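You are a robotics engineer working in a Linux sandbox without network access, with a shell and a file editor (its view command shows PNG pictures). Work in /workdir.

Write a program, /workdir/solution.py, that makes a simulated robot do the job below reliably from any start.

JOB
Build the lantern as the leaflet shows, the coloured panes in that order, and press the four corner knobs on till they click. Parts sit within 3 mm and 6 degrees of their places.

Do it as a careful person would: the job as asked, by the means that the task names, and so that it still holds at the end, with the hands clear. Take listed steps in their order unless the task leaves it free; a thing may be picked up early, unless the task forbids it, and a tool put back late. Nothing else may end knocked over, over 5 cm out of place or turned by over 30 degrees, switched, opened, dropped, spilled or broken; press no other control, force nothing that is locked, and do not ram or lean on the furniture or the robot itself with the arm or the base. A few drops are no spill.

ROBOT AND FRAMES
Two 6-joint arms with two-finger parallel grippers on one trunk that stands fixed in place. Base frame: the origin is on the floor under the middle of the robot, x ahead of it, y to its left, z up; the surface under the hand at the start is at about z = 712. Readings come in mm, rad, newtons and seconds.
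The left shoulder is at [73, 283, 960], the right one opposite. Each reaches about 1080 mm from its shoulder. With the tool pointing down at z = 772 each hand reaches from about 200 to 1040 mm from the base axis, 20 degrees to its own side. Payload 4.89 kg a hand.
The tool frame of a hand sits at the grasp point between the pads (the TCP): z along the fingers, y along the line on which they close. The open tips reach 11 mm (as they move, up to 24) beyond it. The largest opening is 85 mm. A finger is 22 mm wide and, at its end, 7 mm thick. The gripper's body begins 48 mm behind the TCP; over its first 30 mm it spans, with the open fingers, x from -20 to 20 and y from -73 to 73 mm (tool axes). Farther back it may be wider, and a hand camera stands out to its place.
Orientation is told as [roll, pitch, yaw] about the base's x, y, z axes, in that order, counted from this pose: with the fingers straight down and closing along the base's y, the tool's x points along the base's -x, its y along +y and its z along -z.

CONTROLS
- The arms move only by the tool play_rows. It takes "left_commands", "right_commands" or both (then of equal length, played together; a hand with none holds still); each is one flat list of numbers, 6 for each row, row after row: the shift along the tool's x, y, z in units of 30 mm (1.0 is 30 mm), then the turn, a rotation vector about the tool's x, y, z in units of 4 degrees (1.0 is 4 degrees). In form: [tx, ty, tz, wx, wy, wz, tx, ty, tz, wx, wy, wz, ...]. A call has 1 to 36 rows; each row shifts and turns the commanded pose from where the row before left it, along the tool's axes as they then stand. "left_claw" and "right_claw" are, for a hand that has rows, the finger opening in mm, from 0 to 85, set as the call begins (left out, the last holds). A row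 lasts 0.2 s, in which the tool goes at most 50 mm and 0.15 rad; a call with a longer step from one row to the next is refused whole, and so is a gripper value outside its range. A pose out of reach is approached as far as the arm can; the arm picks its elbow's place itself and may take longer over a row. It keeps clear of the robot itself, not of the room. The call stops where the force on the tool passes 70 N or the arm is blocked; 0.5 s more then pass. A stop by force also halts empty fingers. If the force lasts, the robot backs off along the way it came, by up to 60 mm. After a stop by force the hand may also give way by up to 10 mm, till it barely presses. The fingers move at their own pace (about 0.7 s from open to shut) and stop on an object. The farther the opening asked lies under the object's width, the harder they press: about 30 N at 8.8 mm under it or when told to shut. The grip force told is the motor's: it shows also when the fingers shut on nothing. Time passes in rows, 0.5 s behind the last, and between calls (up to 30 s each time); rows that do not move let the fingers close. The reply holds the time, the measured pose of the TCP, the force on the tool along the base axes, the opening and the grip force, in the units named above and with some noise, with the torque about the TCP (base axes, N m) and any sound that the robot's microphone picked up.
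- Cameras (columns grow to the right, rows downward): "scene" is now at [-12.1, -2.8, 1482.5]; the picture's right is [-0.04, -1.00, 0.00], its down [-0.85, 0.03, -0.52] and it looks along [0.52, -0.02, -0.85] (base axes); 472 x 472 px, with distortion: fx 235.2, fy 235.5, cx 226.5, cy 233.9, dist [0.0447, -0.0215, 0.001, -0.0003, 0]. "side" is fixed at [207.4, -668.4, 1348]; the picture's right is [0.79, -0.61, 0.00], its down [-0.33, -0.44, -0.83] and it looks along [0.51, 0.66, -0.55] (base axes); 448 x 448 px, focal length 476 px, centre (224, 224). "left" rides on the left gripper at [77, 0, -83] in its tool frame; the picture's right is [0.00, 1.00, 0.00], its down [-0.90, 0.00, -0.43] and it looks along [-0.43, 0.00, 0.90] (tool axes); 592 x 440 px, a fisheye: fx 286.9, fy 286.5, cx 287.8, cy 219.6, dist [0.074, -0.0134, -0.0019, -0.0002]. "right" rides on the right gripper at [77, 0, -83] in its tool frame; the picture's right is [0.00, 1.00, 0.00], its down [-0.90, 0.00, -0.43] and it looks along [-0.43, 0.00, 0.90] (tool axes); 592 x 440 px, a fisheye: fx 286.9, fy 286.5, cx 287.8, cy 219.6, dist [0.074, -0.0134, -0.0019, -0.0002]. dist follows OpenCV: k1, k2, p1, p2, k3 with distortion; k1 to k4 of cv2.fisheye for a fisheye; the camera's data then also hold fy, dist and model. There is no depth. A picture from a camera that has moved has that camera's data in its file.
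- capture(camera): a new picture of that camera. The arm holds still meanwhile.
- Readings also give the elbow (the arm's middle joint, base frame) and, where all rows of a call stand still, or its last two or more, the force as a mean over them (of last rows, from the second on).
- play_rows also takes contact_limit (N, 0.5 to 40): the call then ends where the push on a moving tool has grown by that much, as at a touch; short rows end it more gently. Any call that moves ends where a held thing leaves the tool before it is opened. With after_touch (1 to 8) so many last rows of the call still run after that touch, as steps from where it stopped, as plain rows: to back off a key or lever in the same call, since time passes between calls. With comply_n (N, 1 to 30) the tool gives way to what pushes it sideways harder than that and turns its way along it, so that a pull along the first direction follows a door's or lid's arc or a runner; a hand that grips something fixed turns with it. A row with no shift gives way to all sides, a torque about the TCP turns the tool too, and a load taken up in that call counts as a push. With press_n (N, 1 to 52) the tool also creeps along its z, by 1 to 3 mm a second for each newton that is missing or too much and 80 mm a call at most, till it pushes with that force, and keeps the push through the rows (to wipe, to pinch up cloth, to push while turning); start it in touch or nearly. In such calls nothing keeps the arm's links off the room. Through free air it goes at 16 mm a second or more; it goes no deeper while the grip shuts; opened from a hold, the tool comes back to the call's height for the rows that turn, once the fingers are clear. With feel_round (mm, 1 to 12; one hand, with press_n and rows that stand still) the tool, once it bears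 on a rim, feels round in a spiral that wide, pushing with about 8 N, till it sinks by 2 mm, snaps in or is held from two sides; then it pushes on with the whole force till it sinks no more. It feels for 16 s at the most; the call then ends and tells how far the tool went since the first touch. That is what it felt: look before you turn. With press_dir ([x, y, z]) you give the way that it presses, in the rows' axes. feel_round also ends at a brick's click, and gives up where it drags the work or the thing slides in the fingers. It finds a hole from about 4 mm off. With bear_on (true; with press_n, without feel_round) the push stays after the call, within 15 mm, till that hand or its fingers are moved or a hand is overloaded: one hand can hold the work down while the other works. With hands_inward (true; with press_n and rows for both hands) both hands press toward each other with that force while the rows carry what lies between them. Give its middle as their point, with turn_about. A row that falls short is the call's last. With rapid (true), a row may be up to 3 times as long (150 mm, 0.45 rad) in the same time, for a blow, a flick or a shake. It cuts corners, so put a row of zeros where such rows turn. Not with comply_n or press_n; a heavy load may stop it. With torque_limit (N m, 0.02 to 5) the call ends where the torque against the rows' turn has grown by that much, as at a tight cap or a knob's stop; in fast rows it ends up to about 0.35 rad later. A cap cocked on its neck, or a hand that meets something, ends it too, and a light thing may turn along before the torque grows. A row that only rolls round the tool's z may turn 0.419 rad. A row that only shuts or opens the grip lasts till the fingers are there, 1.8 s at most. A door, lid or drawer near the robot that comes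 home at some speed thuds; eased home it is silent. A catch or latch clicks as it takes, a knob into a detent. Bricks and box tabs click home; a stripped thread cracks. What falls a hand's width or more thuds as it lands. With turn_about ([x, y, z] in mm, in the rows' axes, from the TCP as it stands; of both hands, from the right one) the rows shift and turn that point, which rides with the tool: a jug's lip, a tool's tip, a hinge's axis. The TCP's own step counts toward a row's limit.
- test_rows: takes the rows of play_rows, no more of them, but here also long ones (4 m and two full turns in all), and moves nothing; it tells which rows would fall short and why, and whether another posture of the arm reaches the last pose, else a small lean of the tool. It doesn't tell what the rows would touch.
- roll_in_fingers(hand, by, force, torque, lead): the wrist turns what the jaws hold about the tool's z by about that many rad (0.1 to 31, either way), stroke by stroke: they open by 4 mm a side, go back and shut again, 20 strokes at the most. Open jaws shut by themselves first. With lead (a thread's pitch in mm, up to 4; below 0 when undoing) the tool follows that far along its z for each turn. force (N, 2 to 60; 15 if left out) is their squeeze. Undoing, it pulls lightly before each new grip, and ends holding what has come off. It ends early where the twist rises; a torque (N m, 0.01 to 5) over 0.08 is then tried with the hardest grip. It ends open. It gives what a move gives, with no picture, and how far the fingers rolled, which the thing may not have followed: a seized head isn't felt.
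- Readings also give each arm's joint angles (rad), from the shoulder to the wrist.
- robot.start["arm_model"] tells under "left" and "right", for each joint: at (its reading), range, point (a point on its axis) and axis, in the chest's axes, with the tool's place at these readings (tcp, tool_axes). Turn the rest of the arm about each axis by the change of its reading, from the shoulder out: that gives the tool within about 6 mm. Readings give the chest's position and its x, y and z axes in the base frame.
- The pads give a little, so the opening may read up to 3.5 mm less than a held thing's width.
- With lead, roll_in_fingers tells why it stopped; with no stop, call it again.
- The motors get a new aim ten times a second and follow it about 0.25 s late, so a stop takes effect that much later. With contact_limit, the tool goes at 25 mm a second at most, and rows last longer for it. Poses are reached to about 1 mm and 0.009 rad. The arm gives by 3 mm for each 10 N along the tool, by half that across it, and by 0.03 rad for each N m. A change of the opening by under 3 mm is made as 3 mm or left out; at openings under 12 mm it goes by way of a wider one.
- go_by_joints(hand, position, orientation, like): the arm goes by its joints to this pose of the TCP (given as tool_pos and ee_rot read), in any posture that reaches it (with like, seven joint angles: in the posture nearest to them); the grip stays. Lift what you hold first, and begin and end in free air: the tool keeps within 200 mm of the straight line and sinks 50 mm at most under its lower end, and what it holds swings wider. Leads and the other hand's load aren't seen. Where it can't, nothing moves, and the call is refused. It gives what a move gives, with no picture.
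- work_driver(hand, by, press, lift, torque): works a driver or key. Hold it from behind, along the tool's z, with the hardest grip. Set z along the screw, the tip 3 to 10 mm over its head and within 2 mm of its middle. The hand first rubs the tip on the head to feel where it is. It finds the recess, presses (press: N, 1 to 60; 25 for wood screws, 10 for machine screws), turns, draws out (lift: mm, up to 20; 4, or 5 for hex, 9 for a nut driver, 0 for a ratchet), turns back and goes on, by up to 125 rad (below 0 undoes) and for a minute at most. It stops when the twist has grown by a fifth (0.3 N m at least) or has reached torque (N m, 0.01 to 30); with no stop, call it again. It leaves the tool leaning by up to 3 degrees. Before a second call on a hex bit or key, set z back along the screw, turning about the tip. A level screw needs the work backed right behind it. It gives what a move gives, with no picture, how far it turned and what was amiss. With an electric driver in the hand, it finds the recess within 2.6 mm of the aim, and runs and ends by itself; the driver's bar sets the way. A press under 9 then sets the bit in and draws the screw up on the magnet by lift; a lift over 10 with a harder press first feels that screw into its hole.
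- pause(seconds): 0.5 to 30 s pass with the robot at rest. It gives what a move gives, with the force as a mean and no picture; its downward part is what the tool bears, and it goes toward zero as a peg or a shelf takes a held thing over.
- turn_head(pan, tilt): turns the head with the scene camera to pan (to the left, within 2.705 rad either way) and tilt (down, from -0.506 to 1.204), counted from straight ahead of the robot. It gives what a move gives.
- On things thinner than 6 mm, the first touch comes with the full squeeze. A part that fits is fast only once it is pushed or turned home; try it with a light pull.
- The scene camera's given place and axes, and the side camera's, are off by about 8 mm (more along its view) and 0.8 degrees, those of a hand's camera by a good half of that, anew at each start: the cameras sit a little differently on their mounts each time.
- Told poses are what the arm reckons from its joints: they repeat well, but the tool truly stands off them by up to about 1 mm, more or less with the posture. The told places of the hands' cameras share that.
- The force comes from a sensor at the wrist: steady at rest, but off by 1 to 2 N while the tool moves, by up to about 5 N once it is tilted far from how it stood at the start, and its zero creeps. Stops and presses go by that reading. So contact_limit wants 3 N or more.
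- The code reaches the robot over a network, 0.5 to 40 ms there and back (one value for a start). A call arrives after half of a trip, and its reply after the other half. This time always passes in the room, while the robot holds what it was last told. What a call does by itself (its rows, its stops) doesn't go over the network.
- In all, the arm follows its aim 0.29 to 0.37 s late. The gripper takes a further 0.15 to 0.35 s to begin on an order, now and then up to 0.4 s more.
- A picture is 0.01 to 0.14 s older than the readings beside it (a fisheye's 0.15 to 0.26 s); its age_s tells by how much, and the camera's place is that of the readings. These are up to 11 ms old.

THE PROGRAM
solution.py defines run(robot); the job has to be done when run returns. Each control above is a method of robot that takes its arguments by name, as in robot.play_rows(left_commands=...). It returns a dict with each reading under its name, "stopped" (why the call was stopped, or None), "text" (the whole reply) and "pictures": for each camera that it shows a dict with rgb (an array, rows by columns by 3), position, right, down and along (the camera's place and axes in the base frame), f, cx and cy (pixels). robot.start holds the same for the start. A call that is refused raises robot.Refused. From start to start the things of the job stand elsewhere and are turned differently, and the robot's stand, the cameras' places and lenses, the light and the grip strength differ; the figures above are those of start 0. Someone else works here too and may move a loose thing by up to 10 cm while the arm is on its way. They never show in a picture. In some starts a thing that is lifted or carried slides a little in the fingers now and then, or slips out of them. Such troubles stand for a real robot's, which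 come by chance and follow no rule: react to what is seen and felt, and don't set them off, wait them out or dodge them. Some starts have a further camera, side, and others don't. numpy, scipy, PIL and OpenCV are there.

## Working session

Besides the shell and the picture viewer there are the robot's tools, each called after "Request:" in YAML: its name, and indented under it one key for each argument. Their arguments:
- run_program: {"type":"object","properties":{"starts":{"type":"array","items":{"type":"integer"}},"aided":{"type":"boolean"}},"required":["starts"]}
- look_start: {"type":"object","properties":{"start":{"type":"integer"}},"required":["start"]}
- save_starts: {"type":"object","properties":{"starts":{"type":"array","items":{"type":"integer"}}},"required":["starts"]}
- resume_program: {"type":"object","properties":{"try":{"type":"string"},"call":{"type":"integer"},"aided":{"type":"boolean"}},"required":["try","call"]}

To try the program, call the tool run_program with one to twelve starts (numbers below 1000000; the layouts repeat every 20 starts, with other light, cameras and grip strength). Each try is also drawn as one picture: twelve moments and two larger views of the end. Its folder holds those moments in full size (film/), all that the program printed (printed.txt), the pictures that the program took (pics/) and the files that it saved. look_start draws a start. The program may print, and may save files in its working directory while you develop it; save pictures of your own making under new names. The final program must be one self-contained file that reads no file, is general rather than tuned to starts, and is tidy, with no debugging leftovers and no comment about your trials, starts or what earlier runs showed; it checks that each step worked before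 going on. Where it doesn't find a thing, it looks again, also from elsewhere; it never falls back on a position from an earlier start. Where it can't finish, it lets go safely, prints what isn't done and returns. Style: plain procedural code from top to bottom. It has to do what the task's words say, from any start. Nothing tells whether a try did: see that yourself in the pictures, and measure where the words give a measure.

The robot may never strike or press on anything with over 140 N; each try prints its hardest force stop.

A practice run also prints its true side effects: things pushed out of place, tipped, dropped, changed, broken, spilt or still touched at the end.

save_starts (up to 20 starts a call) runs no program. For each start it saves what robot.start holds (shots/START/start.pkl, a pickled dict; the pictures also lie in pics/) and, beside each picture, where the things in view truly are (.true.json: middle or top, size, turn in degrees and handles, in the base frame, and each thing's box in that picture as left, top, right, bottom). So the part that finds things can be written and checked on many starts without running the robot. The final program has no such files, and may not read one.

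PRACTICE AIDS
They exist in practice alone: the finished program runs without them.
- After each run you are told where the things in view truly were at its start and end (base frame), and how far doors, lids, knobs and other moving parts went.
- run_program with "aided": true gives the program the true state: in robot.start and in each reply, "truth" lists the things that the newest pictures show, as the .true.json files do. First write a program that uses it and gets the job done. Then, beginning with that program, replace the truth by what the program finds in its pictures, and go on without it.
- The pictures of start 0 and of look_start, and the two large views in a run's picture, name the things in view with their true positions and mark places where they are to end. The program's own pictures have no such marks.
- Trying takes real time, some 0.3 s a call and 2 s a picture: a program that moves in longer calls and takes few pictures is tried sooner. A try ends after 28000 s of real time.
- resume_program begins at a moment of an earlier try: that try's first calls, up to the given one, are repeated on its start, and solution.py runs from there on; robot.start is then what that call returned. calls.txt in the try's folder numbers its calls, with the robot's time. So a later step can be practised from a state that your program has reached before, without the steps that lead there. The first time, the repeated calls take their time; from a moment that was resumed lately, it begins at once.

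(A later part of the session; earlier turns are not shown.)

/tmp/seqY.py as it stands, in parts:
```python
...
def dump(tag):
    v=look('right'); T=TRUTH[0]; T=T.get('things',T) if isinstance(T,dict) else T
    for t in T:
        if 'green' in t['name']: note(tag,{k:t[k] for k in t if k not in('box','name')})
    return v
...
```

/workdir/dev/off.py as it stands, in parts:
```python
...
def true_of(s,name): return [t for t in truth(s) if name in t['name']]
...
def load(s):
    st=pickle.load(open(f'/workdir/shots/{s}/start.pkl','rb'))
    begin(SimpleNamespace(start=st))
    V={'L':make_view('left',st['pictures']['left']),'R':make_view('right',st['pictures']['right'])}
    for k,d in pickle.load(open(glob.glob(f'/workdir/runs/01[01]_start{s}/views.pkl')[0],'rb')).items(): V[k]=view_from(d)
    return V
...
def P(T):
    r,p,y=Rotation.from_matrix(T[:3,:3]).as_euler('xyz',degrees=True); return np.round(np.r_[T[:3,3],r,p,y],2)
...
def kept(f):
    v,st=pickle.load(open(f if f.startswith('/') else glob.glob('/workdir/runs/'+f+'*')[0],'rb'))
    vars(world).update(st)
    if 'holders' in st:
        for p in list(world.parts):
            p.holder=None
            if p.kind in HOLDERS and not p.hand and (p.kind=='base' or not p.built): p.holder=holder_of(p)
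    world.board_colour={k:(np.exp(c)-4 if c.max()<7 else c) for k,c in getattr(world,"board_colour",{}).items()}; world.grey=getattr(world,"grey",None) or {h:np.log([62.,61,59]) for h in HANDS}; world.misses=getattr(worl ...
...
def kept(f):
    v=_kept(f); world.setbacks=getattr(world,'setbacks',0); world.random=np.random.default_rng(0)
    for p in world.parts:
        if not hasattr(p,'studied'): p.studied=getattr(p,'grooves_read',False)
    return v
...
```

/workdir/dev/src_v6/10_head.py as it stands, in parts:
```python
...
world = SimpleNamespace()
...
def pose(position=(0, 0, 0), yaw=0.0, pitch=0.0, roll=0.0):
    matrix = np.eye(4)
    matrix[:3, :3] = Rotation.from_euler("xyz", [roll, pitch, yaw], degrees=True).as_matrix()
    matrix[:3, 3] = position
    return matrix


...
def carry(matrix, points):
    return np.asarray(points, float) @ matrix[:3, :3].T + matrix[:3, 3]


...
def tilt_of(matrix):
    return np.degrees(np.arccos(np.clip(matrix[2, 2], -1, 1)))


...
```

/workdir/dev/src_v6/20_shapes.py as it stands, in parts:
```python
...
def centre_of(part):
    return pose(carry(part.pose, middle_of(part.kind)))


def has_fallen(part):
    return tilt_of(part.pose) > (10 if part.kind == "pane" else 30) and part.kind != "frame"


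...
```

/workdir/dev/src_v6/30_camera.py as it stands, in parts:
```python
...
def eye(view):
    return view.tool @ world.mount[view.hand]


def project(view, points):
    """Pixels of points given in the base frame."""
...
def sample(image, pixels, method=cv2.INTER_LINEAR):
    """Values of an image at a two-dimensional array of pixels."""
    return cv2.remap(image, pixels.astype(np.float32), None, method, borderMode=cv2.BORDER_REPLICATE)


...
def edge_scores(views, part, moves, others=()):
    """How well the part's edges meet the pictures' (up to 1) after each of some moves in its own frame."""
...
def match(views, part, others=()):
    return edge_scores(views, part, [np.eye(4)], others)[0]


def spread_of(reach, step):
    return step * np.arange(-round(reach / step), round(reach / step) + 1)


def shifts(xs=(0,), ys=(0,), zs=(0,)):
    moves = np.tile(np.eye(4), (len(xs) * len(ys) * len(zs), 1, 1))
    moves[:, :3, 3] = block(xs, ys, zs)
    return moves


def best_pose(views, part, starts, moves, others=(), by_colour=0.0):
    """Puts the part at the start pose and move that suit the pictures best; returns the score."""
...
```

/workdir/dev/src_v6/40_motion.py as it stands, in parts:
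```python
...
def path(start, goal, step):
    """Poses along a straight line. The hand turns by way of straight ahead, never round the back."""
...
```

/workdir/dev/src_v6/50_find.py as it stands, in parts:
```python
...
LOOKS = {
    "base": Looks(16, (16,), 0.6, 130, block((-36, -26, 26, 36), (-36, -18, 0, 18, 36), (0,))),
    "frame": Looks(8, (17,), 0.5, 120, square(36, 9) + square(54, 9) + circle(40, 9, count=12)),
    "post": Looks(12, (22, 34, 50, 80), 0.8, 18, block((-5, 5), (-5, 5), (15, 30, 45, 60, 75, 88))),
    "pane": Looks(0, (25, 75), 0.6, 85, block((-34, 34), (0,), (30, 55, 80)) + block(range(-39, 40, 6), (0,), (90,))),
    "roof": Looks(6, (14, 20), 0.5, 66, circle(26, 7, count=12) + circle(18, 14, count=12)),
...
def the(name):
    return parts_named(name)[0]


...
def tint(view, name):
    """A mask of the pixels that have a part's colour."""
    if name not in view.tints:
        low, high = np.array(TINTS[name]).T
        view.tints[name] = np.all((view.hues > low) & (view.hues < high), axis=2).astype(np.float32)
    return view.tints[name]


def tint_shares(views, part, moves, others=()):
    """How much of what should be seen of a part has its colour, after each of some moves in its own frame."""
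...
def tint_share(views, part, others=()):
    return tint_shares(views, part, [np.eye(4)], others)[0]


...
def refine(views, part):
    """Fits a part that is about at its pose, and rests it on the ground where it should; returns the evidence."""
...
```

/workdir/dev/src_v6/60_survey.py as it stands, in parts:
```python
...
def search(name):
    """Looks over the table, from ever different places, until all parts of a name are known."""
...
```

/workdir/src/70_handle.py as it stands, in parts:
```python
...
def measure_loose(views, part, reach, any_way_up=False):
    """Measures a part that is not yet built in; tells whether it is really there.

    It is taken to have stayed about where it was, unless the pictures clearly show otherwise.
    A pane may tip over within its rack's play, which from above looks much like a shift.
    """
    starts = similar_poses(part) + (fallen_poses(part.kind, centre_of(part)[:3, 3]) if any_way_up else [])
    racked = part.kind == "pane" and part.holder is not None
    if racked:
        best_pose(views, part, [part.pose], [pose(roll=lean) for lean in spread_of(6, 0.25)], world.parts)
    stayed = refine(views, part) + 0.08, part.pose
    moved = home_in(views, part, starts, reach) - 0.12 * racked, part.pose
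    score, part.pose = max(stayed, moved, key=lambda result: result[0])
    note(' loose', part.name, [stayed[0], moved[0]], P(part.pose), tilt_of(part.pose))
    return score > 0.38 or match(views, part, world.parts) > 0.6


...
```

```bash
cd /workdir && grep -n "^def " src/50_find.py src/30_camera.py | cut -c1-120; for f in refine home_in evidence similar_poses holder_of settle; do sed -n "/^def $f(/,/^$/p" src/50_find.py >/dev/null; done; python3 - <<'E'
import ast
t=open('/workdir/src/50_find.py').read()
for n in ast.parse(t).body:
    if isinstance(n,ast.FunctionDef) and n.name in('refine','home_in','evidence','similar_poses','holder_of'): print(ast.get_source_segment(t,n),'\n')
E
```

```text
src/50_find.py:41:def parts_named(name):
src/50_find.py:45:def the(name):
src/50_find.py:49:def is_missing(name):
src/50_find.py:53:def built_parts():
src/50_find.py:57:def tint(view, name):
src/50_find.py:65:def tint_shares(views, part, moves, others=()):
src/50_find.py:77:def tint_share(views, part, others=()):
src/50_find.py:81:def evidence(views, part):
src/50_find.py:86:def unobstructed(view, level):
src/50_find.py:93:def patches(views, name, heights, area, share=0.6):
src/50_find.py:124:def turn_to_grooves(views, post):
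src/50_find.py:140:def inside_board(points):
src/50_find.py:145:def lantern_top():
src/50_find.py:151:def ground_at(points):
src/50_find.py:160:def ground_under(part):
src/50_find.py:169:def gap_under(kind, place):
src/50_find.py:175:def rested(kind, spot, attitude):
src/50_find.py:181:def laid(kind, spot, heading, tipped, sideways=False):
src/50_find.py:187:def fallen_poses(kind, spot):
src/50_find.py:193:def standing_poses(kind, spot):
src/50_find.py:198:def similar_poses(part):
src/50_find.py:205:def coloured_poses(views, name, starts, reach):
src/50_find.py:230:def refine(views, part):
src/50_find.py:253:def home_in(views, part, starts, reach, lifts=(0,)):
src/50_find.py:266:def home_in_any_way_up(views, part, reach):
src/50_find.py:273:def depth_in(part, other):
src/50_find.py:280:def is_taken(part):
src/50_find.py:290:def free_holders(kind):
src/50_find.py:294:def holder_of(part):
src/50_find.py:305:def adopt(found, least):
src/50_find.py:317:def candidates(views, name, area):
src/50_find.py:334:def stray_patches(views, name, area):
src/50_find.py:347:def twisted_poses(part):
src/50_find.py:358:def find_close(views, name, area):
src/30_camera.py:3:def camera_pose(picture):
src/30_camera.py:10:def make_view(hand, picture):
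src/30_camera.py:20:def silhouette(view, bodies=()):
src/30_camera.py:28:def board_colour(view, colours):
src/30_camera.py:42:def develop(view):
src/30_camera.py:52:def look(hand):
src/30_camera.py:56:def eye(view):
src/30_camera.py:60:def project(view, points):
src/30_camera.py:69:def in_picture(view, pixels, border=6):
src/30_camera.py:75:def sample(image, pixels, method=cv2.INTER_LINEAR):
src/30_camera.py:80:def hidden(points, origin, solids, place, margin):
src/30_camera.py:97:def place_in(view, part):
src/30_camera.py:101:def in_sight(view, points, part=None, others=()):
src/30_camera.py:122:def outline(view, part, others):
src/30_camera.py:134:def nearest_edges(view, pixels, normals, span):
src/30_camera.py:149:def crowded(pixels, normals):
src/30_camera.py:158:def edge_equations(view, part, others, span):
src/30_camera.py:172:def levers(frame, spots, pulls):
src/30_camera.py:177:def loose(parts, spread, expected=None, pivot=np.eye(4)):
src/30_camera.py:187:def move_together(parts, new_pose):
src/30_camera.py:193:def fit(views, groups, others=(), spans=(5, 4, 3, 2, 2, 2), mount_too=False):
src/30_camera.py:218:def edge_flow(view):
src/30_camera.py:228:def edge_scores(views, part, moves, others=()):
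src/30_camera.py:242:def match(views, part, others=()):
src/30_camera.py:246:def spread_of(reach, step):
src/30_camera.py:250:def shifts(xs=(0,), ys=(0,), zs=(0,)):
src/30_camera.py:256:def best_pose(views, part, starts, moves, others=(), by_colour=0.0):
def evidence(views, part):
    """How surely the pictures show a part at its pose, from edges and colour; about 0.3 and up is there."""
    return match(views, part, world.parts) * min(1.0, tint_share(views, part, world.parts) / 0.45) 

def similar_poses(part):
    """The attitudes that a part may have where only its place and rough heading are known."""
    if part.kind == "pane" and tilt_of(part.pose) < 6:
        return [upright(part.pose) @ pose(yaw=turn, roll=lean) for turn in spread_of(18, 4.5) for lean in range(-2, 3)]
    return turns_of(part.pose, range(0, 90, 6) if part.kind == "roof" else (0,)) 

def refine(views, part):
    """Fits a part that is about at its pose, and rests it on the ground where it should; returns the evidence."""
    if has_fallen(part):
        for spans, slack in (((5, 4, 3, 2), 2), ((3, 2, 2), 0.4)):
            if part.kind in ROUND:
                part.pose = part.pose @ pose(yaw=np.degrees(np.arctan2(-part.pose[2, 1], -part.pose[2, 0])))
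            points = carry(part.pose, part_points(part.kind))
            pivot = inverse(part.pose) @ pose(points[points[:, 2].argmin()] if slack < 1 else points.mean(axis=0))
            gap = gap_under(part.kind, part.pose)
            grounded = slack < 1 and gap < 3
            tilt = 0.3 if part.kind == "knob" else 8
            spread = (5, 5, slack if grounded else 2, tilt, tilt, 8)
            fit(views, [loose([part], spread, shifted(part.pose, z=-gap * grounded), pivot)], world.parts, spans)
        return evidence(views, part)
    tilt = {"light": 12, "roof": 8, "frame": 4, "knob": 3, "pane": 2}.get(part.kind, 1)
    fit(views, [loose([part], (5, 5, 2, tilt, tilt, 5))], world.parts)
    level = at_height(upright(part.pose), (ground_under(part) or 0) + LOOKS[part.kind].foot)
    if part.kind not in ("base", "frame") and tilt_of(part.pose) < 8 and abs(level[2, 3] - part.pose[2, 3]) < 7.5:
        tilt = {"roof": 4, "pane": 2}.get(part.kind, 0.5)
        fit(views, [loose([part], (5, 5, 0.3, tilt, tilt, 5), level)], world.parts, spans=(3, 2, 2))
    return evidence(views, part) 

def home_in(views, part, starts, reach, lifts=(0,)):
    """Finds a part that lies within some reach of one of some poses; returns the evidence."""
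    step = max(1.5, reach / 9)
    moves = shifts(spread_of(reach, step), spread_of(reach, step), lifts)
    guesses, results = [], []
    for start in starts:
        guesses.append((best_pose(views, part, [start], inverse(start) @ moves @ start, world.parts, 0.3), part.pose))
    for _, part.pose in sorted(guesses, key=lambda guess: -guess[0])[:3 + len(starts) // 20]:
        results.append((refine(views, part), part.pose))
    score, part.pose = max(results, key=lambda result: result[0])
    return score 

def holder_of(part):
    """The stand, rack, rails or stops that an upright part rests in; None if all of them are known to be elsewhere."""
    holders = parts_named(HOLDERS[part.kind])
    holder = next((holder for holder in holders if apart(holder.pose, part.pose) < 8 and tilt_of(part.pose) < 8), None)
    if holder is None and len(holders) < sum(count for name, count in KIT.items() if name.endswith(part.kind)):
        yaw = yaw_of(the("base").pose if part.kind == "frame" else part.pose)
        holder = new_part(HOLDERS[part.kind], at_height(pose(part.pose[:3, 3], yaw), BOARD_Z + LOOKS[part.kind].foot))
        world.parts.append(holder)
    return holder 
```

```bash
cd /workdir && sed -n 1,64p src/50_find.py; cat > /tmp/v2.py <<'E'
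exec(open('/workdir/dev/off.py').read())
v=kept('081_start252/k749'); p=the('red pane'); print(P(p.pose),p.holder and P(p.holder.pose))
best_pose([v], p, [p.pose], [pose(roll=lean) for lean in spread_of(6, 0.25)], world.parts)
print(P(p.pose),match([v],p,world.parts),tint_share([v],p,world.parts))
refine([v],p); print(P(p.pose),match([v],p,world.parts),tint_share([v],p,world.parts))
core=carry(p.pose,np.array(LOOKS['pane'].core,float)); print(np.c_[LOOKS['pane'].core,project(v,core),sample(tint(v,'red pane'),project(v,core)[None])[0]][:30])
print(eye(v)[:3,3])
E
python3 /tmp/v2.py
```

```text
# ---------------------------------------------------------------- finding the parts

# Ranges of log(red / green), log(blue / green) and log(green), all relative to the purple board.
TINTS = {
    "board": ((-0.09, 0.08), (-0.13, 0.12), (-0.8, 0.7)),
    "base": ((0.15, 0.32), (-0.66, -0.33), (-0.6, 0.35)),
    "frame": ((0.12, 0.32), (-0.64, -0.30), (-0.6, 0.35)),
    "post": ((0.05, 0.28), (-0.85, -0.56), (-0.9, 1.0)),
    "knob": ((-0.08, 0.32), (-1.6, -0.74), (-0.9, 1.5)),
    "light": ((-0.22, -0.03), (-0.40, -0.14), (0.45, 2.0)),
    "roof": ((0.29, 0.70), (-1.3, -0.52), (-0.8, 1.5)),
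    "red pane": ((0.62, 3.0), (-0.7, 0.3), (-1.8, 1.0)),
    "green pane": ((-3.0, -0.4), (-1.3, -0.45), (-0.8, 1.5)),
    "blue pane": ((-3.0, -0.2), (0.14, 2.0), (-1.2, 1.2)),
    "yellow pane": ((-0.05, 0.26), (-3.0, -1.05), (-0.2, 1.5)),
}

# foot: its origin's height above the board; heights and share: where and how surely its colour shows from above;
# size: its length; core: points inside it that have its colour.
Looks = namedtuple("Looks", "foot heights share size core")
LOOKS = {
    "base": Looks(16, (16,), 0.6, 130, block((-36, -26, 26, 36), (-36, -18, 0, 18, 36), (0,))),
    "frame": Looks(8, (17,), 0.5, 120, square(36, 9) + square(54, 9) + circle(40, 9, count=12)),
    "post": Looks(12, (22, 34, 50, 80), 0.8, 18, block((-5, 5), (-5, 5), (15, 30, 45, 60, 75, 88))),
    "pane": Looks(0, (25, 75), 0.6, 85, block((-34, 34), (0,), (30, 55, 80)) + block(range(-39, 40, 6), (0,), (90,))),
    "roof": Looks(6, (14, 20), 0.5, 66, circle(26, 7, count=12) + circle(18, 14, count=12)),
    "light": Looks(0, (10, 17), 0.5, 38, circle(13, 17, count=12) + circle(10, 12, count=6)),
    "knob": Looks(0, (6, 12), 0.4, 17, circle(5, 11, count=8) + circle(3, 14, count=4)),
}

# How a part that was dropped may come to rest: tipped by these angles, and in how fine steps to try its heading.
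TIPPED = {"post": ((90, 78, 102, 55, 35, 18), 6), "pane": ((90, 76, 62, 48, 34, 17), 6),
          "frame": ((0, 10, 20, 35, 50, 68), 6), "knob": ((86, 107, 151, 175), 12),
          "light": ((90, 135, 20), 12), "roof": ((119, 100, 45, 20), 6)}
KIT = {"base": 1, "frame": 1, "blue pane": 1, "green pane": 1, "yellow pane": 1, "red pane": 1,
       "post": 4, "roof": 1, "light": 1, "knob": 4}
ROUND = ("knob", "light")
CELL = 2.0


def parts_named(name):
    return [part for part in world.parts if part.name == name]


def the(name):
    return parts_named(name)[0]


def is_missing(name):
    return len(parts_named(name)) < KIT[name]


def built_parts():
    return [part for part in world.parts if part.built]


def tint(view, name):
    """A mask of the pixels that have a part's colour."""
    if name not in view.tints:
        low, high = np.array(TINTS[name]).T
        view.tints[name] = np.all((view.hues > low) & (view.hues < high), axis=2).astype(np.float32)
    return view.tints[name]


[ 729.84 -404.81  717.76   -1.55    0.5    90.77] [ 729.84 -404.81  718.      0.      0.     90.78]
[ 729.84 -404.81  717.76   -0.05    0.5    90.77] 0.4713323081641519 0.0
[ 731.35 -402.72  718.01   -1.3    -0.67   90.78] 0.47160678586638144 0.0
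[[-34.     0.    30.   289.58 155.53   0.  ]
 [-34.     0.    55.   290.49 163.9    0.  ]
 [-34.     0.    80.   291.67 174.79   0.  ]
 [ 34.     0.    30.   289.78 238.91   0.  ]
 [ 34.     0.    55.   290.58 255.39   0.  ]
 [ 34.     0.    80.   291.55 275.61   0.  ]
 [-39.     0.    90.   292.25 170.85   0.  ]
 [-33.     0.    90.   292.24 181.95   0.  ]
 [-27.     0.    90.   292.23 192.75   0.  ]
 [-21.     0.    90.   292.22 203.26   0.  ]
 [-15.     0.    90.   292.2  213.46   0.  ]
 [ -9.     0.    90.   292.18 223.34   0.  ]
 [ -3.     0.    90.   292.16 232.91   0.  ]
 [  3.     0.    90.   292.14 242.16   0.  ]
 [  9.     0.    90.   292.11 251.09   0.  ]
 [ 15.     0.    90.   292.09 259.71   0.  ]
 [ 21.     0.    90.   292.06 268.02   0.  ]
 [ 27.     0.    90.   292.04 276.03   0.  ]
 [ 33.     0.    90.   292.01 283.74   0.  ]
 [ 39.     0.    90.   291.98 291.16   0.  ]]
[ 731.73 -483.7   950.32]
```

```bash
cd /workdir && cat > /tmp/v3.py <<'E'
exec(open('/workdir/dev/off.py').read())
v=kept('081_start252/k749'); p=the('red pane'); p0=p.pose.copy()
L=spread_of(7,0.5); M=[pose(roll=l) for l in L]
print(np.c_[L,edge_scores([v],p,M,world.parts),tint_shares([v],p,M,world.parts)].T)
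M=[pose((0,y,0),roll=l) for l in spread_of(6,0.25) for y in spread_of(1.5,0.5)]
for bc in (0,0.3):
    p.pose=p0; s=best_pose([v],p,[p0],M,world.parts,bc); print(bc,s,P(p.pose)); print(refine([v],p),P(p.pose))
for f in ('k751','k754'):
    w=kept('081_start252/'+f); q=the('red pane'); q.pose=p0; s=best_pose([w],q,[p0],M,world.parts,0.3); print(f,s,P(q.pose),refine([w],q),P(q.pose))
E
python3 /tmp/v3.py; ls runs/*/k*pane_h.pkl | wc -l; grep -h "loose .* pane" runs/0[67][0-9]_*/log.txt runs/081*/log.txt | awk '{print}' | python3 -c "
import sys,re
n=0;m=0
for l in sys.stdin:
    a,b=map(float,re.search(r'pane \[([-\d.]+), ([-\d.]+)\]',l).groups()); t=float(l.split()[-1])
    if t<8:
        n+=1
        if b>a: m+=1; print(l.strip()[:120])
print(n,m)" | tail -40
```

```text
[[-7.   -6.5  -6.   -5.5  -5.   -4.5  -4.   -3.5  -3.   -2.5  -2.   -1.5  -1.   -0.5   0.    0.5   1.    1.5   2.    2.5   3.    3.5   4.    4.5   5.    5.5   6.
   6.5   7.  ]
 [ 0.18  0.17  0.15  0.15  0.18  0.19  0.23  0.32  0.38  0.37  0.31  0.33  0.42  0.5   0.43  0.4   0.46  0.52  0.41  0.39  0.32  0.23  0.17  0.2   0.2   0.14  0.08
   0.04  0.04]
 [ 0.05  0.07  0.08  0.1   0.11  0.15  0.19  0.2   0.19  0.19  0.17  0.41  0.62  0.75  0.67  0.29  0.    0.    0.    0.    0.    0.    0.    0.    0.    0.    0.
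   0.    0.  ]]
0 0.6092779877763564 [ 731.34 -404.79  717.8    -3.05    0.5    90.77]
0.6289880596449966 [ 731.66 -402.79  717.99   -3.47   -0.23   90.13]
0.3 0.8223248627763564 [ 731.34 -404.79  717.8    -3.05    0.5    90.77]
0.6289880596449966 [ 731.66 -402.79  717.99   -3.47   -0.23   90.13]
k751 0.8976403099013328 [ 729.84 -404.81  717.76   -2.3     0.5    90.77] 0.6480107790371632 [ 729.9  -403.44  717.99   -2.46   -0.17   90.39]
k754 0.7801881284841263 [ 730.34 -404.8   717.78   -2.8     0.5    90.77] 0.75874122186882 [ 731.22 -403.62  718.07   -3.13   -0.27   89.87]
471
[265]  loose green pane [0.08, 0.52] [ 730.  -271.   717.9   -2.    -0.1   90.1] 1.99
[347]  loose green pane [0.58, 0.78] [ 830.  -139.5  718.1   -0.     1.2  -90.9] 1.17
[496]  loose green pane [0.69, 0.71] [ 760.4 -330.   718.    -0.4   -0.4   90.1] 0.62
[404]  loose yellow pane [0.08, 0.49] [ 662.3 -313.8  718.     1.8   -1.    90.7] 2.09
[749]  loose red pane [0.08, 0.57] [ 723.7 -397.6  718.     1.6   -0.2   90. ] 1.6
[363]  loose green pane [0.56, 0.6] [ 729.2 -220.   717.7   -2.1    0.3   90. ] 2.12
274 6
```

```bash
cd /workdir && cat > /tmp/v4.py <<'E'
import sys
exec(open('/workdir/dev/off.py').read())
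half=int(sys.argv[1]); out=[]
fs=sorted(glob.glob('/workdir/runs/*/k*pane_h.pkl'))[half::2]
M_old=[pose(roll=l) for l in spread_of(6,0.25)]
M_new=[pose((0,y,0),roll=l) for l in spread_of(6,0.25) for y in spread_of(1.5,0.5)]
for f in fs:
    name=os.path.basename(f)[5:-6].replace('_',' ').strip(); s=int(f.split('start')[1].split('/')[0])
    try: v=kept(f); p=the(name)
    except Exception as e: continue
    if p.holder is None or has_fallen(p): continue
    T=true_of(s,name.split()[0]+' resin')
    if not T: continue
    t=np.array(T[0]['centre']); p0=p.pose.copy()
    if np.hypot(*(p0[:2,3]-t[:2]))>15: continue
    r=[]
    for M,bc in ((M_old,0),(M_new,0.3)):
        p.pose=p0; best_pose([v],p,[p0],M,world.parts,bc); sc=refine([v],p); c=centre_of(p)[:3,3]
        r+=[sc,c[0]-t[0],c[1]-t[1],tilt_of(p.pose)]
    out.append((f,*r,p0[1,3]-t[1]))
pickle.dump(out,open(f'/tmp/v4_{half}.pkl','wb'))
E
(timeout 400 python3 /tmp/v4.py 0 &) ; timeout 400 python3 /tmp/v4.py 1; sleep 6; python3 - <<'E'
import pickle,numpy as np
np.set_printoptions(precision=2,suppress=True,linewidth=170)
o=sum((pickle.load(open(f'/tmp/v4_{h}.pkl','rb')) for h in (0,1)),[]); A=np.array([r[1:] for r in o]); print(len(o))
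for k,n in ((0,'old'),(4,'new')):
    print(n,'score pct',np.percentile(A[:,k],[0,1,2,5,25,50]),'|x|',np.percentile(abs(A[:,k+1]),[50,90,99,100]),'|y|',np.percentile(abs(A[:,k+2]),[50,90,99,100]))
print('prior |y|',np.percentile(abs(A[:,8]),[50,90,99,100]))
for r in o:
    if min(r[1],r[5])<0.45 or abs(r[7])>3: print(r[0][14:],np.array(r[1:]))
E
```

```text
Traceback (most recent call last):
  File "/tmp/v4.py", line 18, in <module>
    p.pose=p0; best_pose([v],p,[p0],M,world.parts,bc); sc=refine([v],p); c=centre_of(p)[:3,3]
                                                          ~~~~~~^^^^^^^
  File "/workdir/src/50_find.py", line 246, in refine
    level = at_height(upright(part.pose), (ground_under(part) or 0) + LOOKS[part.kind].foot)
                                           ~~~~~~~~~~~~^^^^^^
  File "/workdir/src/50_find.py", line 163, in ground_under
    inside = inside_board(part.pose[:3, 3])
  File "/workdir/src/50_find.py", line 142, in inside_board
    return np.min(BOARD - np.abs(carry(inverse(world.board), points)[..., :2]), axis=-1)
                                       ~~~~~~~^^^^^^^^^^^^^
  File "/workdir/src/10_head.py", line 62, in inverse
    return np.linalg.inv(matrix)
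           ~~~~~~~~~~~~~^^^^^^^^
ValueError: setting an array element with a sequence. The requested array has an inhomogeneous shape after 1 dimensions. The detected shape was (2,) + inhomogeneous part.
Traceback (most recent call last):
  File "/tmp/v4.py", line 18, in <module>
    p.pose=p0; best_pose([v],p,[p0],M,world.parts,bc); sc=refine([v],p); c=centre_of(p)[:3,3]
                                                          ~~~~~~^^^^^^^
  File "/workdir/src/50_find.py", line 246, in refine
    level = at_height(upright(part.pose), (ground_under(part) or 0) + LOOKS[part.kind].foot)
                                           ~~~~~~~~~~~~^^^^^^
  File "/workdir/src/50_find.py", line 163, in ground_under
    inside = inside_board(part.pose[:3, 3])
  File "/workdir/src/50_find.py", line 142, in inside_board
    return np.min(BOARD - np.abs(carry(inverse(world.board), points)[..., :2]), axis=-1)
                                       ~~~~~~~^^^^^^^^^^^^^
  File "/workdir/src/10_head.py", line 62, in inverse
    return np.linalg.inv(matrix)
           ~~~~~~~~~~~~~^^^^^^^^
ValueError: setting an array element with a sequence. The requested array has an inhomogeneous shape after 1 dimensions. The detected shape was (2,) + inhomogeneous part.
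Traceback (most recent call last):
  File "<stdin>", line 3, in <module>
  File "<stdin>", line 3, in <genexpr>
FileNotFoundError: [Errno 2] No such file or directory: '/tmp/v4_0.pkl'
```

```bash
cd /workdir && sed -i 's/^    if p.holder is None or has_fallen(p): continue/    if isinstance(world.board,tuple): world.board=world.board[0]\n    if p.holder is None or has_fallen(p): continue/' /tmp/v4.py && cat > /tmp/v4s.py <<'E'
import pickle,numpy as np
np.set_printoptions(precision=2,suppress=True,linewidth=170)
o=sum((pickle.load(open(f'/tmp/v4_{h}.pkl','rb')) for h in (0,1)),[]); A=np.array([r[1:] for r in o]); print(len(o))
for k,n in ((0,'old'),(4,'new')):
    print(n,'score pct',np.percentile(A[:,k],[0,1,2,5,25,50]),'|x|',np.percentile(abs(A[:,k+1]),[50,90,99,100]),'|y|',np.percentile(abs(A[:,k+2]),[50,90,99,100]))
print('prior |y|',np.percentile(abs(A[:,8]),[50,90,99,100]))
for r in o:
    if min(r[1],r[5])<0.45 or abs(r[7])>3: print(r[0][14:],np.array(r[1:]))
E
(timeout 400 python3 /tmp/v4.py 0 2>&1 | tail -3 &) ; timeout 400 python3 /tmp/v4.py 1 2>&1 | tail -3; sleep 6; python3 /tmp/v4s.py | head -50
```

```text
375
old score pct [0.   0.11 0.16 0.49 0.66 0.69] |x| [0.83 2.25 4.78 7.57] |y| [ 0.65  2.16  8.58 10.12]
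new score pct [0.05 0.23 0.36 0.57 0.66 0.7 ] |x| [0.82 2.33 4.9  6.69] |y| [0.66 2.06 7.84 9.19]
prior |y| [ 0.85  2.02  8.75 10.13]
018_start0/k257_red_pane_h.pkl [ 0.29  0.43 -0.63  1.38  0.71 -0.53 -0.67  2.19 -1.31]
018_start3/k561_blue_pane_h.pkl [0.7  1.95 4.18 0.29 0.7  1.94 4.17 0.29 3.25]
018_start3/k824_blue_pane_h.pkl [ 0.62 -0.37  6.1   3.32  0.62 -0.37  6.14  3.32  5.26]
021_start26/k335_blue_pane_h.pkl [ 0.76 -2.17 -6.71  2.16  0.78 -2.19 -6.71  2.13 -6.  ]
021_start29/k396_blue_pane_h.pkl [  0.42  -2.94  -9.14   0.7    0.42  -2.92  -9.12   0.7  -10.13]
021_start29/k406_blue_pane_h.pkl [ 0.59 -1.76  3.63  1.    0.57 -1.78  3.01  1.39  7.47]
021_start34/k556_blue_pane_h.pkl [ 0.64 -0.46  6.2   0.42  0.63 -0.32  6.35  1.22  7.07]
021_start37/k231_blue_pane_h.pkl [ 0.63 -1.76  8.39  1.68  0.64 -1.83  7.49  1.15  8.35]
021_start37/k255_blue_pane_h.pkl [ 0.66 -1.87  7.03  0.52  0.66 -1.86  6.9   0.57  8.34]
022_start44/k437_red_pane_h.pkl [ 0.14 -5.65  0.61  1.86  0.21 -5.71  0.55  0.53  0.45]
022_start48/k390_blue_pane_h.pkl [ 0.15 -4.24  1.51  1.73  0.17 -4.85  1.55  0.81  0.57]
043_start106/k2106_green_pane_h.pkl [ 0.13 -2.77  8.36  4.19  0.57 -2.55  7.76  0.68  8.84]
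043_start106/k2146_yellow_pane_h.pkl [ 0.57 -6.04 -9.39  3.65  0.7  -4.3  -9.19  2.86 -6.32]
072_start228/k214_green_pane_h.pkl [ 0.68 -1.57  5.46  4.16  0.68 -1.57  5.46  4.16  4.95]
081_start244/k233_green_pane_h.pkl [0.72 3.04 4.8  3.91 0.72 3.04 4.8  3.91 3.99]
081_start252/k751_red_pane_h.pkl [ 0.68 -2.84 10.12  0.21  0.6  -2.88  6.34  0.12  7.42]
018_start3/k696_blue_pane_h.pkl [ 0.67 -0.44  5.19  3.59  0.67 -0.44  5.19  3.59  4.56]
021_start24/k192_blue_pane_h.pkl [ 0.25 -4.8  -0.1   3.04  0.25 -5.04  0.13  2.7  -1.36]
021_start24/k409_red_pane_h.pkl [ 0.66 -4.78  8.29  1.39  0.65 -4.83  6.11  2.05  6.28]
021_start29/k394_blue_pane_h.pkl [ 0.23 -3.29 -0.25  2.59  0.23 -2.22 -1.53  3.58 -1.49]
021_start37/k243_blue_pane_h.pkl [ 0.67 -1.91  7.68  0.6   0.66 -1.92  6.48  0.72  9.1 ]
021_start37/k267_blue_pane_h.pkl [ 0.6  -1.82  6.01  0.5   0.63 -1.54  6.15  0.47  9.1 ]
022_start41/k167_blue_pane_h.pkl [ 0.37 -1.69  0.41  0.42  0.3  -1.74 -0.09  0.51  0.64]
027_start50/k196_blue_pane_h.pkl [ 0.14 -3.41 -3.19  3.18  0.16 -6.69 -6.35  0.52 -3.85]
027_start53/k331_green_pane_h.pkl [ 0.21 -3.23 -0.6   3.85  0.45 -1.9  -0.7   2.15  0.61]
027_start56/k168_blue_pane_h.pkl [ 0.65 -0.86 -6.91  0.63  0.65 -0.82 -6.24  0.6  -7.84]
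027_start56/k245_red_pane_h.pkl [ 0.66 -1.56 -9.12  0.6   0.67 -1.01 -8.68  1.09 -8.71]
027_start59/k191_green_pane_h.pkl [ 0.17 -0.59 -0.12  4.09  0.32 -3.88  0.3   1.29  0.02]
027_start59/k269_red_pane_h.pkl [ 0.47 -2.26 -1.43  4.92  0.4  -3.07 -0.76  3.51 -0.98]
028_start44/k289_red_pane_h.pkl [ 0.05 -7.57 -2.3   4.08  0.05 -5.74 -1.51  3.85 -3.06]
043_start106/k2108_green_pane_h.pkl [ 0.43 -1.74  1.06  1.76  0.68  0.1   1.45  4.08  0.96]
045_start106/k495_yellow_pane_h.pkl [ 0.63 -3.17 -6.    0.79  0.68 -3.16 -8.06  2.63 -6.16]
062_start132/k265_green_pane_h.pkl [ 0.    1.74 -1.39  2.55  0.63 -0.59 -1.03  2.05 -0.87]
072_start224/k221_blue_pane_h.pkl [ 0.68 -2.23 -5.88  3.86  0.68 -2.23 -5.88  3.86 -6.61]
072_start228/k235_green_pane_h.pkl [0.72 1.62 6.05 1.75 0.72 1.64 6.47 1.68 5.41]
072_start236/k189_blue_pane_h.pkl [ 0.61 -1.87  3.83  4.03  0.61 -1.86  3.84  4.03  3.6 ]
072_start236/k404_yellow_pane_h.pkl [ 0.    2.01 -0.25  1.59  0.76  3.1   0.29  3.79 -1.06]
081_start247/k426_blue_pane_h.pkl [ 0.72 -0.25  5.33  2.7   0.72 -0.25  5.33  2.7   4.86]
081_start252/k749_red_pane_h.pkl [ 0.    1.33  1.74  1.46  0.63 -0.06  2.03  3.48  0.19]
```

```bash
cd /workdir && python3 - <<'E'
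p='src/70_handle.py'; s=open(p).read()
old='''        best_pose(views, part, [part.pose], [pose(roll=lean) for lean in spread_of(6, 0.25)], world.parts)
'''
new='''        leans = [shift @ pose(roll=lean) for shift in shifts(ys=spread_of(1.5, 0.5)) for lean in spread_of(6, 0.25)]
        best_pose(views, part, [part.pose], leans, world.parts, 0.3)
'''
assert old in s; open(p,'w').write(s.replace(old,new))
import glob,re,numpy as np
rows=[]
for f in sorted(glob.glob('runs/0[4-8]*/log.txt')):
    cur=None;n=0;held=None
    for l in open(f):
        if ' take ' in l: cur=l.split()[2:4]; n=0
        if ' held ' in l: held=l.strip()
        if 'probe' in l: n+=1
        if ' seated ' in l and cur and cur[1]=='pane':
            z=[float(x) for x in re.search(r'seated \[([^\]]*)\]',l).group(1).split()]
            rows.append((z[2],n,f[5:17],held[:100]))
z=np.array([r[0] for r in rows]); print(len(z),np.percentile(z,[0,1,5,25,50,75,95,99,100]),np.bincount([r[1] for r in rows]))
for r in rows:
    if abs(r[0])>3.5 or r[1]>4: print(r)
E
sed -n 20,212p runs/081_start252/log.txt | grep -E "take|DROP|LOST|TRUE|AGAIN|relay|down|shove|NOWAY|gripped|check|room" | cut -c1-150 | head -70
```

```text
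154 [-12.41   -10.3298  -0.876    0.53     0.99     1.57     9.5045  82.9834
  84.98  ] [  0 129  13   5   2   1   2   0   0   0   0   0   0   1   0   0   0   0
   0   0   0   0   0   0   1]
(72.81, 1, '043_start106', '[2159]  held yellow pane 0.77 [0.77, 0.72] [ 0.86  0.13  8.33 -0.19 -0.25 -0.03]')
(72.71, 1, '043_start106', '[2159]  held yellow pane 0.77 [0.77, 0.72] [ 0.86  0.13  8.33 -0.19 -0.25 -0.03]')
(28.2, 1, '043_start106', '[2159]  held yellow pane 0.77 [0.77, 0.72] [ 0.86  0.13  8.33 -0.19 -0.25 -0.03]')
(84.98, 1, '045_start106', '[420]  held green pane 0.74 [0.74, 0.66] [ 3.51  0.22  5.23 -0.54 -4.07 -0.2 ]')
(84.69, 2, '045_start106', '[433]  held green pane 0.74 [0.74, 0.68] [ 3.    0.23  5.41 -0.58 -3.52 -0.23]')
(-3.88, 3, '045_start106', '[445]  held green pane 0.7 [0.7, 0.63] [ 2.81  0.08  5.74 -0.69 -2.93 -0.36]')
(4.57, 1, '063_start502', '[200]  held blue pane 0.71 [0.71, 0.71] [-2.22 -0.14 -2.8   0.27 -0.54 -0.31]')
(8.82, 4, '063_start502', '[274]  held red pane 0.71 [0.71, 0.64] [-1.2  -0.25 -0.1   0.23 -0.33 -0.2 ]')
(6.91, 4, '063_start502', '[274]  held red pane 0.71 [0.71, 0.64] [-1.2  -0.25 -0.1   0.23 -0.33 -0.2 ]')
(10.55, 1, '065_start200', '[269]  held green pane 0.38 [0.82, 0.75] [-0.28  0.12  1.4  -0.05  0.04  0.21]')
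(9.55, 1, '065_start200', '[269]  held green pane 0.38 [0.82, 0.75] [-0.28  0.12  1.4  -0.05  0.04  0.21]')
(-10.51, 1, '065_start200', '[645]  held yellow pane 0.25 [0.12, 0.25] [ 5.02  0.5   9.54  0.27  6.95 -0.16]')
(2.01, 13, '066_start210', '[432]  held green pane 0.69 [0.69, 0.65] [ 0.46 -0.28 -0.17 -0.08  0.14  0.26]')
(0.16, 6, '071_start210', '[479]  held green pane 0.64 [0.86, 0.77] [ 1.85 -0.65  1.1  -4.35 -0.35 -1.32]')
(8.35, 1, '072_start221', '[210]  held blue pane 0.59 [0.59, 0.57] [ 5.44 -0.02  1.02  0.09 -8.86  0.07]')
(8.35, 1, '072_start221', '[210]  held blue pane 0.59 [0.59, 0.57] [ 5.44 -0.02  1.02  0.09 -8.86  0.07]')
(8.35, 1, '072_start221', '[210]  held blue pane 0.59 [0.59, 0.57] [ 5.44 -0.02  1.02  0.09 -8.86  0.07]')
(-2.95, 24, '072_start221', '[444]  held green pane 0.72 [0.72, 0.65] [-0.43 -0.09  3.92  0.16  0.09 -0.08]')
(4.19, 1, '072_start221', '[481]  held green pane 0.91 [0.91, 0.83] [-3.78  0.    4.77 -0.38 15.2  -0.08]')
(81.47, 1, '072_start221', '[508]  held green pane 0.69 [0.69, 0.65] [ 0.06 -0.11 11.62 -0.06  0.24  0.13]')
(-10.17, 2, '072_start221', '[521]  held green pane 0.68 [0.68, 0.64] [ 0.14 -0.02 11.5  -0.06  0.24  0.  ]')
(-3.56, 1, '072_start224', '[279]  held green pane 0.75 [0.75, 0.64] [ 0.28  0.15 30.3   0.11  0.02 -0.07]')
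(9.48, 1, '072_start227', '[373]  held yellow pane 0.86 [0.86, 0.78] [-4.25 -2.52 -1.39 -4.01 -3.41 -3.44]')
(9.47, 1, '072_start227', '[373]  held yellow pane 0.86 [0.86, 0.78] [-4.25 -2.52 -1.39 -4.01 -3.41 -3.44]')
(9.46, 1, '072_start227', '[373]  held yellow pane 0.86 [0.86, 0.78] [-4.25 -2.52 -1.39 -4.01 -3.41 -3.44]')
(1.34, 5, '072_start228', '[353]  held green pane 0.68 [0.68, 0.67] [-1.26  0.1  -0.34 -0.11 -0.02 -0.33]')
(7.36, 1, '072_start234', '[286]  held red pane 0.8 [0.8, 0.72] [-0.09  0.08  1.2  -0.02 -0.27 -0.07]')
(7.16, 1, '072_start234', '[286]  held red pane 0.8 [0.8, 0.72] [-0.09  0.08  1.2  -0.02 -0.27 -0.07]')
(7.16, 1, '072_start234', '[286]  held red pane 0.8 [0.8, 0.72] [-0.09  0.08  1.2  -0.02 -0.27 -0.07]')
(-12.41, 1, '081_start247', '[410]  held blue pane 0.84 [0.84, 0.8] [ 0.05 -0.06 21.34 -0.02  0.01 -0.14]')
(-10.15, 6, '081_start252', '[787]  held red pane 0.62 [0.62, 0.62] [ 1.71  1.03 22.64 -0.32  2.85 -0.36]')
[36] take post left 0.3 [649.9 229.8 810.4   0.    0.    1.9] -> [702.2 -52.4 813.8   0.1  -0.1   0.1]
[45]  gripped 17.8 37.6 [ 0.92 -0.8   0.7 ] -0.5 0.56
[48] DROPPED post [664.  154.3 861.    0.1  -0.1   0.1] B [655.  -99.9]
[50] LOST post 0.0
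[59] TRUE post [743.0, 166.0, 780.0] -88.0 21 EST [745.88 165.3  778.51]
[59] AGAIN post
[65] take post left 0.4 [650.2 159.5 810.6   0.    0.    0.6] -> [702.2 -52.4 813.8   0.1  -0.1   0.1]
[73]  gripped 17.8 37.9 [ 1.23 -0.53  1.15] -0.23 0.5
[75] DROPPED post [650.5 159.5 769.4  -0.3   0.1  -0.1] B [655.  -99.9]
[77] LOST post 5.9
[85] TRUE post [650.0, 160.0, 778.0] -5.0 0 EST [649.8  159.67 777.99]
[85] AGAIN post
[91] take post left 0.3 [650.  159.2 810.4   0.    0.   -4.5] -> [702.2 -52.4 813.8   0.1  -0.1   0.1]
[100]  gripped 17.8 37.7 [ 1.54 -0.09  0.68] 0.46 -0.03
[104] LOST post 0.0
[113] TRUE post [696.0, -61.0, 743.0] 3.0 90 EST [696.51 -59.48 741.74]
[113] AGAIN post
[113] take post right 10.0 [698.2 -94.3 760.1   0.6  40.  -86.6] -> [ 532.7 -424.7  819.5   -0.   -49.6    0.5]
[121]  gripped 17.8 37.8 [1.18 0.67 4.23] -0.61 0.51
[131]   down [ 0.28 -0.86 -7.35] [-0.18  0.75 -0.1 ] 0.05
[140] TRUE post [549.0, -426.0, 778.0] 91.0 0 EST [ 549.32 -425.46  776.8 ]
[140] AGAIN post
[146] take post left 8.5 [753.6 170.7 810.7  -6.9   9.6   1. ] -> [ 701.2 -147.4  815.1    0.1  -10.1    0.1]
[157] TRUE post [793.0, 174.0, 727.0] -77.0 98 EST [792.94 174.97 725.98]
[157] AGAIN post
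[157] relay post [500.6 108.4 734.   90.   89.7 150. ]
[157] take post left 21.3 [834.6 184.6 739.    0.3   5.   13.2] -> [545.2 185.4 752.9   0.3  -2.9  60. ]
[168]  gripped 17.8 37.4 [1.44 0.22 1.01] -0.38 -0.39
[178]   down [-0.5  -1.5  -7.94] [0.75 0.19 0.78] 89.7
[187] TRUE post [524.0, 149.0, 727.0] -30.0 90 EST [524.62 149.68 725.76]
[187] AGAIN post
[187] take post left 11.4 [542.6 181.  745.2  -0.2  40.   59.9] -> [507.8 160.3 820.5  -0.  -50.4 -30.1]
[197]  gripped 17.8 38.0 [1.65 0.28 0.17] -0.26 0.37
[202]   down [ 1.56 -0.57 19.89] [-1.3 -3.5 -0.7] 0.48
[210] TRUE post [527.0, 154.0, 727.0] -30.0 90 EST [526.74 154.03 726.39]
[210] AGAIN post
[210] take post left 12.0 [544.2 186.  743.8  -1.   45.   60.3] -> [585.  109.4 820.9   0.  -44.9 -30.7]
[220]  gripped 17.8 37.9 [1.83 1.08 0.2 ] -1.89 0.33
[230]   down [ 1.22 -0.59 -7.02] [-0.83 -2.86 -0.47] 0.36
[245] TRUE post [712.0, 185.0, 731.0] 113.0 95 EST [712.43 185.13 729.83]
[245] AGAIN post
[245] relay post [500.6 108.4 734.   90.    0.1 150. ]
[245] take post right 9.7 [678.9 171.  749.8  -0.1  -0.   22.9] -> [505.9 117.5 750.9  -0.2  -4.9  60. ]
[255]  gripped 17.8 37.8 [-0.33  0.2   0.82] 0.56 0.18
[265]   down [ 0.85  0.6  -6.33] [-0.29  0.99  0.52] 89.81
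[275] TRUE post [526.0, 151.0, 727.0] 150.0 90 EST [525.93 150.83 725.51]
[275] AGAIN post
[275] take post left 11.8 [ 543.6  182.4  745.     0.5  -40.  -119.8] -> [541.9 140.4 820.6  -0.   50.2 -30.4]
[285]  gripped 17.8 38.0 [ 1.78 -0.15  0.63] -0.57 -0.33
[295]   down [ 1.13 -0.43 -6.62] [3.11 2.59 1.2 ] 0.56
[305] TRUE post [601.0, 101.0, 777.0] -120.0 0 EST [600.94 100.92 777.61]
[305] AGAIN post
[311] take post right 2.5 [600.4 101.3 809.9   0.    0.   62. ] -> [ 702.4 -147.4  813.6   -0.1   -0.1   90.1]
[320]  gripped 17.8 37.8 [-0.69  0.72  0.63] 0.5 -0.34
[386]  check post 0.71 [-0.81  0.44  0.16  0.07  0.29  0.06]
```

```bash
cd /workdir && sed -n 1,135p src/20_shapes.py | grep -vE "^\s*$" | cut -c1-150; grep -n '"pane"' src/20_shapes.py
```

```text
# ---------------------------------------------------------------- shapes of the parts
# A shape has sharp edges, turned surfaces (whose outline depends on the view) and convex solids.
def square(half, z, x=0.0, y=0.0):
    return [(x + a * half, y + b * half, z) for a, b in ((1, 1), (-1, 1), (-1, -1), (1, -1))]
def circle(radius, z, x=0.0, y=0.0, count=24):
    turn = np.arange(count) * 2 * np.pi / count
    return [(x + radius * np.cos(t), y + radius * np.sin(t), z) for t in turn]
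def loop(points):
    return list(zip(points, points[1:] + points[:1]))
def block(xs, ys, zs):
    return list(itertools.product(xs, ys, zs))
def block_edges(corners):
    return [(a, b) for a, b in itertools.combinations(corners, 2) if np.sum(np.not_equal(a, b)) == 1]
def turned_solid(profile, inset=0.0):
    return [p for radius, z in profile for p in circle(radius - inset, z, count=12)]
def solid(corners):
    corners = np.array(corners, float)
    return SimpleNamespace(corners=corners, planes=np.unique(ConvexHull(corners).equations.round(5), axis=0))
def turned_edges(profile, count=32):
    """The facet edges of a turned surface, each with the normals of the two facets that meet at it."""
    closed = [(0, profile[0][1]), *profile, (0, profile[-1][1])]
    rings = np.array([circle(max(radius, 1e-3), z, count=count) for radius, z in closed])
    ahead = np.roll(rings, -1, axis=1)
    normals = unit(np.cross(ahead[1:] - rings[:-1], rings[1:] - ahead[:-1]))
    edges = []
    for i, j in itertools.product(range(1, len(rings) - 1), range(count)):
        edges.append((rings[i, j], ahead[i, j], normals[i - 1, j], normals[i, j]))
        if i < len(rings) - 2:
            edges.append((rings[i, j], rings[i + 1, j], normals[i, j - 1], normals[i, j]))
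    return edges
def shape(sharp, solids, turned=(), faceted=()):
    """Samples the edges. One shows where just one of its two facets faces the eye: a sharp one always."""
    anyway = np.array([0.3, 0.5, 0.8])
    edges = [(a, b, anyway, -anyway, 2.0) for a, b in np.array(sharp, float)]
    edges += [(*edge, 0.7) for profile in turned for edge in turned_edges(profile)] + list(faceted)
    samples = []
    for a, b, one, other, spacing in edges:
        length = np.linalg.norm(b - a)
        trim = 1.0 if length > 8 else 0.0
        count = max(1, round((length - 2 * trim) / spacing))
        for along in trim + (np.arange(count) + 0.5) * (length - 2 * trim) / count:
            samples.append((a + (b - a) * along / length, (b - a) / length, one, other))
    samples = np.array(samples)
    return SimpleNamespace(points=samples[:, 0], tangents=samples[:, 1], facets=samples[:, 2:],
                           sharp=np.all(samples[:, 2] == anyway, axis=1), solids=[solid(s) for s in solids])
BOARD = np.array([140.0, 380.0])    # half its size
CORNER = 47.5                   # mortises, pegs and holes lie this far from the lantern's axis in x and y
CORNERS = [(CORNER, CORNER), (-CORNER, CORNER), (-CORNER, -CORNER), (CORNER, -CORNER)]
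BASE_HEIGHT = 16.0
TENON = 11.0
POST_HEIGHT = 92.0
PEG = [(4.5, 92.0), (4.5, 98.5), (2.9, 101.7), (2.9, 107.2), (2.3, 108.0)]
PANE_HEIGHT = 90.0
FRAME_HEIGHT = 9.0
PLUG = 6.0
KNOB = [(8.6, 0.0), (8.6, 6.5), (9.5, 10.5), (7.7, 16.3), (1.8, 20.0)]
LIGHT = [(19.0, 0.0), (19.0, 18.0), (17.8, 19.0)]
FLAME = [(3.2, 19.0), (4.4, 25.0), (1.0, 36.0)]
HANDLE = [(8.0, 23.0), (8.0, 40.0), (10.0, 42.0), (10.0, 44.0), (8.5, 46.0)]
def board_shape():
    """Origin in the middle of the top face."""
    return shape(loop([(x * BOARD[0], y * BOARD[1], 0) for x, y, _ in square(1, 0)]), [])
def base_shape():
    """Origin in the middle of the top face."""
    body = block((-65, 65), (-65, 65), (-BASE_HEIGHT, 0))
    edges = loop(square(65, 0)) + loop(circle(20.5, 0))
    for x, y in CORNERS:
        edges += 2 * loop(square(5.3, 0, x, y))
    return shape(edges, [body])
def post_shape():
    """Origin on the axis at the shoulder above the tenon; the grooves face -x and -y."""
    section = [(9, 9), (-9, 9), (-9, 2.1), (-4, 2.1), (-4, -2.1), (-9, -2.1), (-9, -9),
               (-2.1, -9), (-2.1, -4), (2.1, -4), (2.1, -9), (9, -9)]
    edges = [((x, y, 0), (x, y, POST_HEIGHT)) for x, y in section if max(abs(x), abs(y)) == 9]
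    edges += 2 * (loop([(x, y, POST_HEIGHT) for x, y in section]) + loop([(x, y, 0) for x, y in section]))
    tenon = block((-5, 5), (-5, 5), (-TENON, 0))
    solids = [block((-9, 9), (-9, 9), (0, POST_HEIGHT)), tenon, turned_solid(PEG[:2], 0.2), turned_solid(PEG[2:], 0.2)]
    return shape(edges + block_edges(tenon) + loop(square(5, -TENON)), solids, [PEG])
def pane_shape():
    """Origin in the middle of the lower edge; x runs along that edge."""
    body = block((-42.5, 42.5), (-1.5, 1.5), (0, PANE_HEIGHT))
    edges = block_edges(body)
    ends = [(a, b) for a, b in edges if a[1] != b[1]]
    return shape(edges + 5 * ends, [body])
def frame_shape():
    """Origin in the middle of the lower face."""
    top = FRAME_HEIGHT
    edges = block_edges(block((-60, 60), (-60, 60), (0, top))) + loop(square(28, top)) + loop(square(28, 0))
    for x, y in CORNERS:
        edges += loop(circle(5, top, x, y))
    bars = [block((-60, 60), (28 * s, 60 * s), (0, top)) for s in (1, -1)]
    bars += [block((28 * s, 60 * s), (-60, 60), (0, top)) for s in (1, -1)]
    return shape(edges, bars)
def knob_shape():
    """Origin in the middle of the foot. The bore counts only where it is seen from well below."""
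    bore = [(a, b, (a + b) * (1, 1, 0) + (0, 0, -4), (a + b) * (1, 1, 0) + (0, 0, 4), 0.4)
            for a, b in np.array(loop(circle(3.2, -0.1)))]
    return shape([], [turned_solid(KNOB[:2], 0.2), turned_solid(KNOB[1:], 0.2)], [KNOB], bore)
def light_shape():
    """Origin in the middle of the foot."""
    return shape([], [turned_solid(LIGHT, 0.2), turned_solid(FLAME, 0.2)], [LIGHT, FLAME, FLAME])
165:    "board": board_shape(), "base": base_shape(), "post": post_shape(), "pane": pane_shape(), "frame": frame_shape(),
173:HOLDERS = {"post": "stand", "pane": "rack", "frame": "rails", "base": "stops"}
213:    return tilt_of(part.pose) > (10 if part.kind == "pane" else 30) and part.kind != "frame"
```

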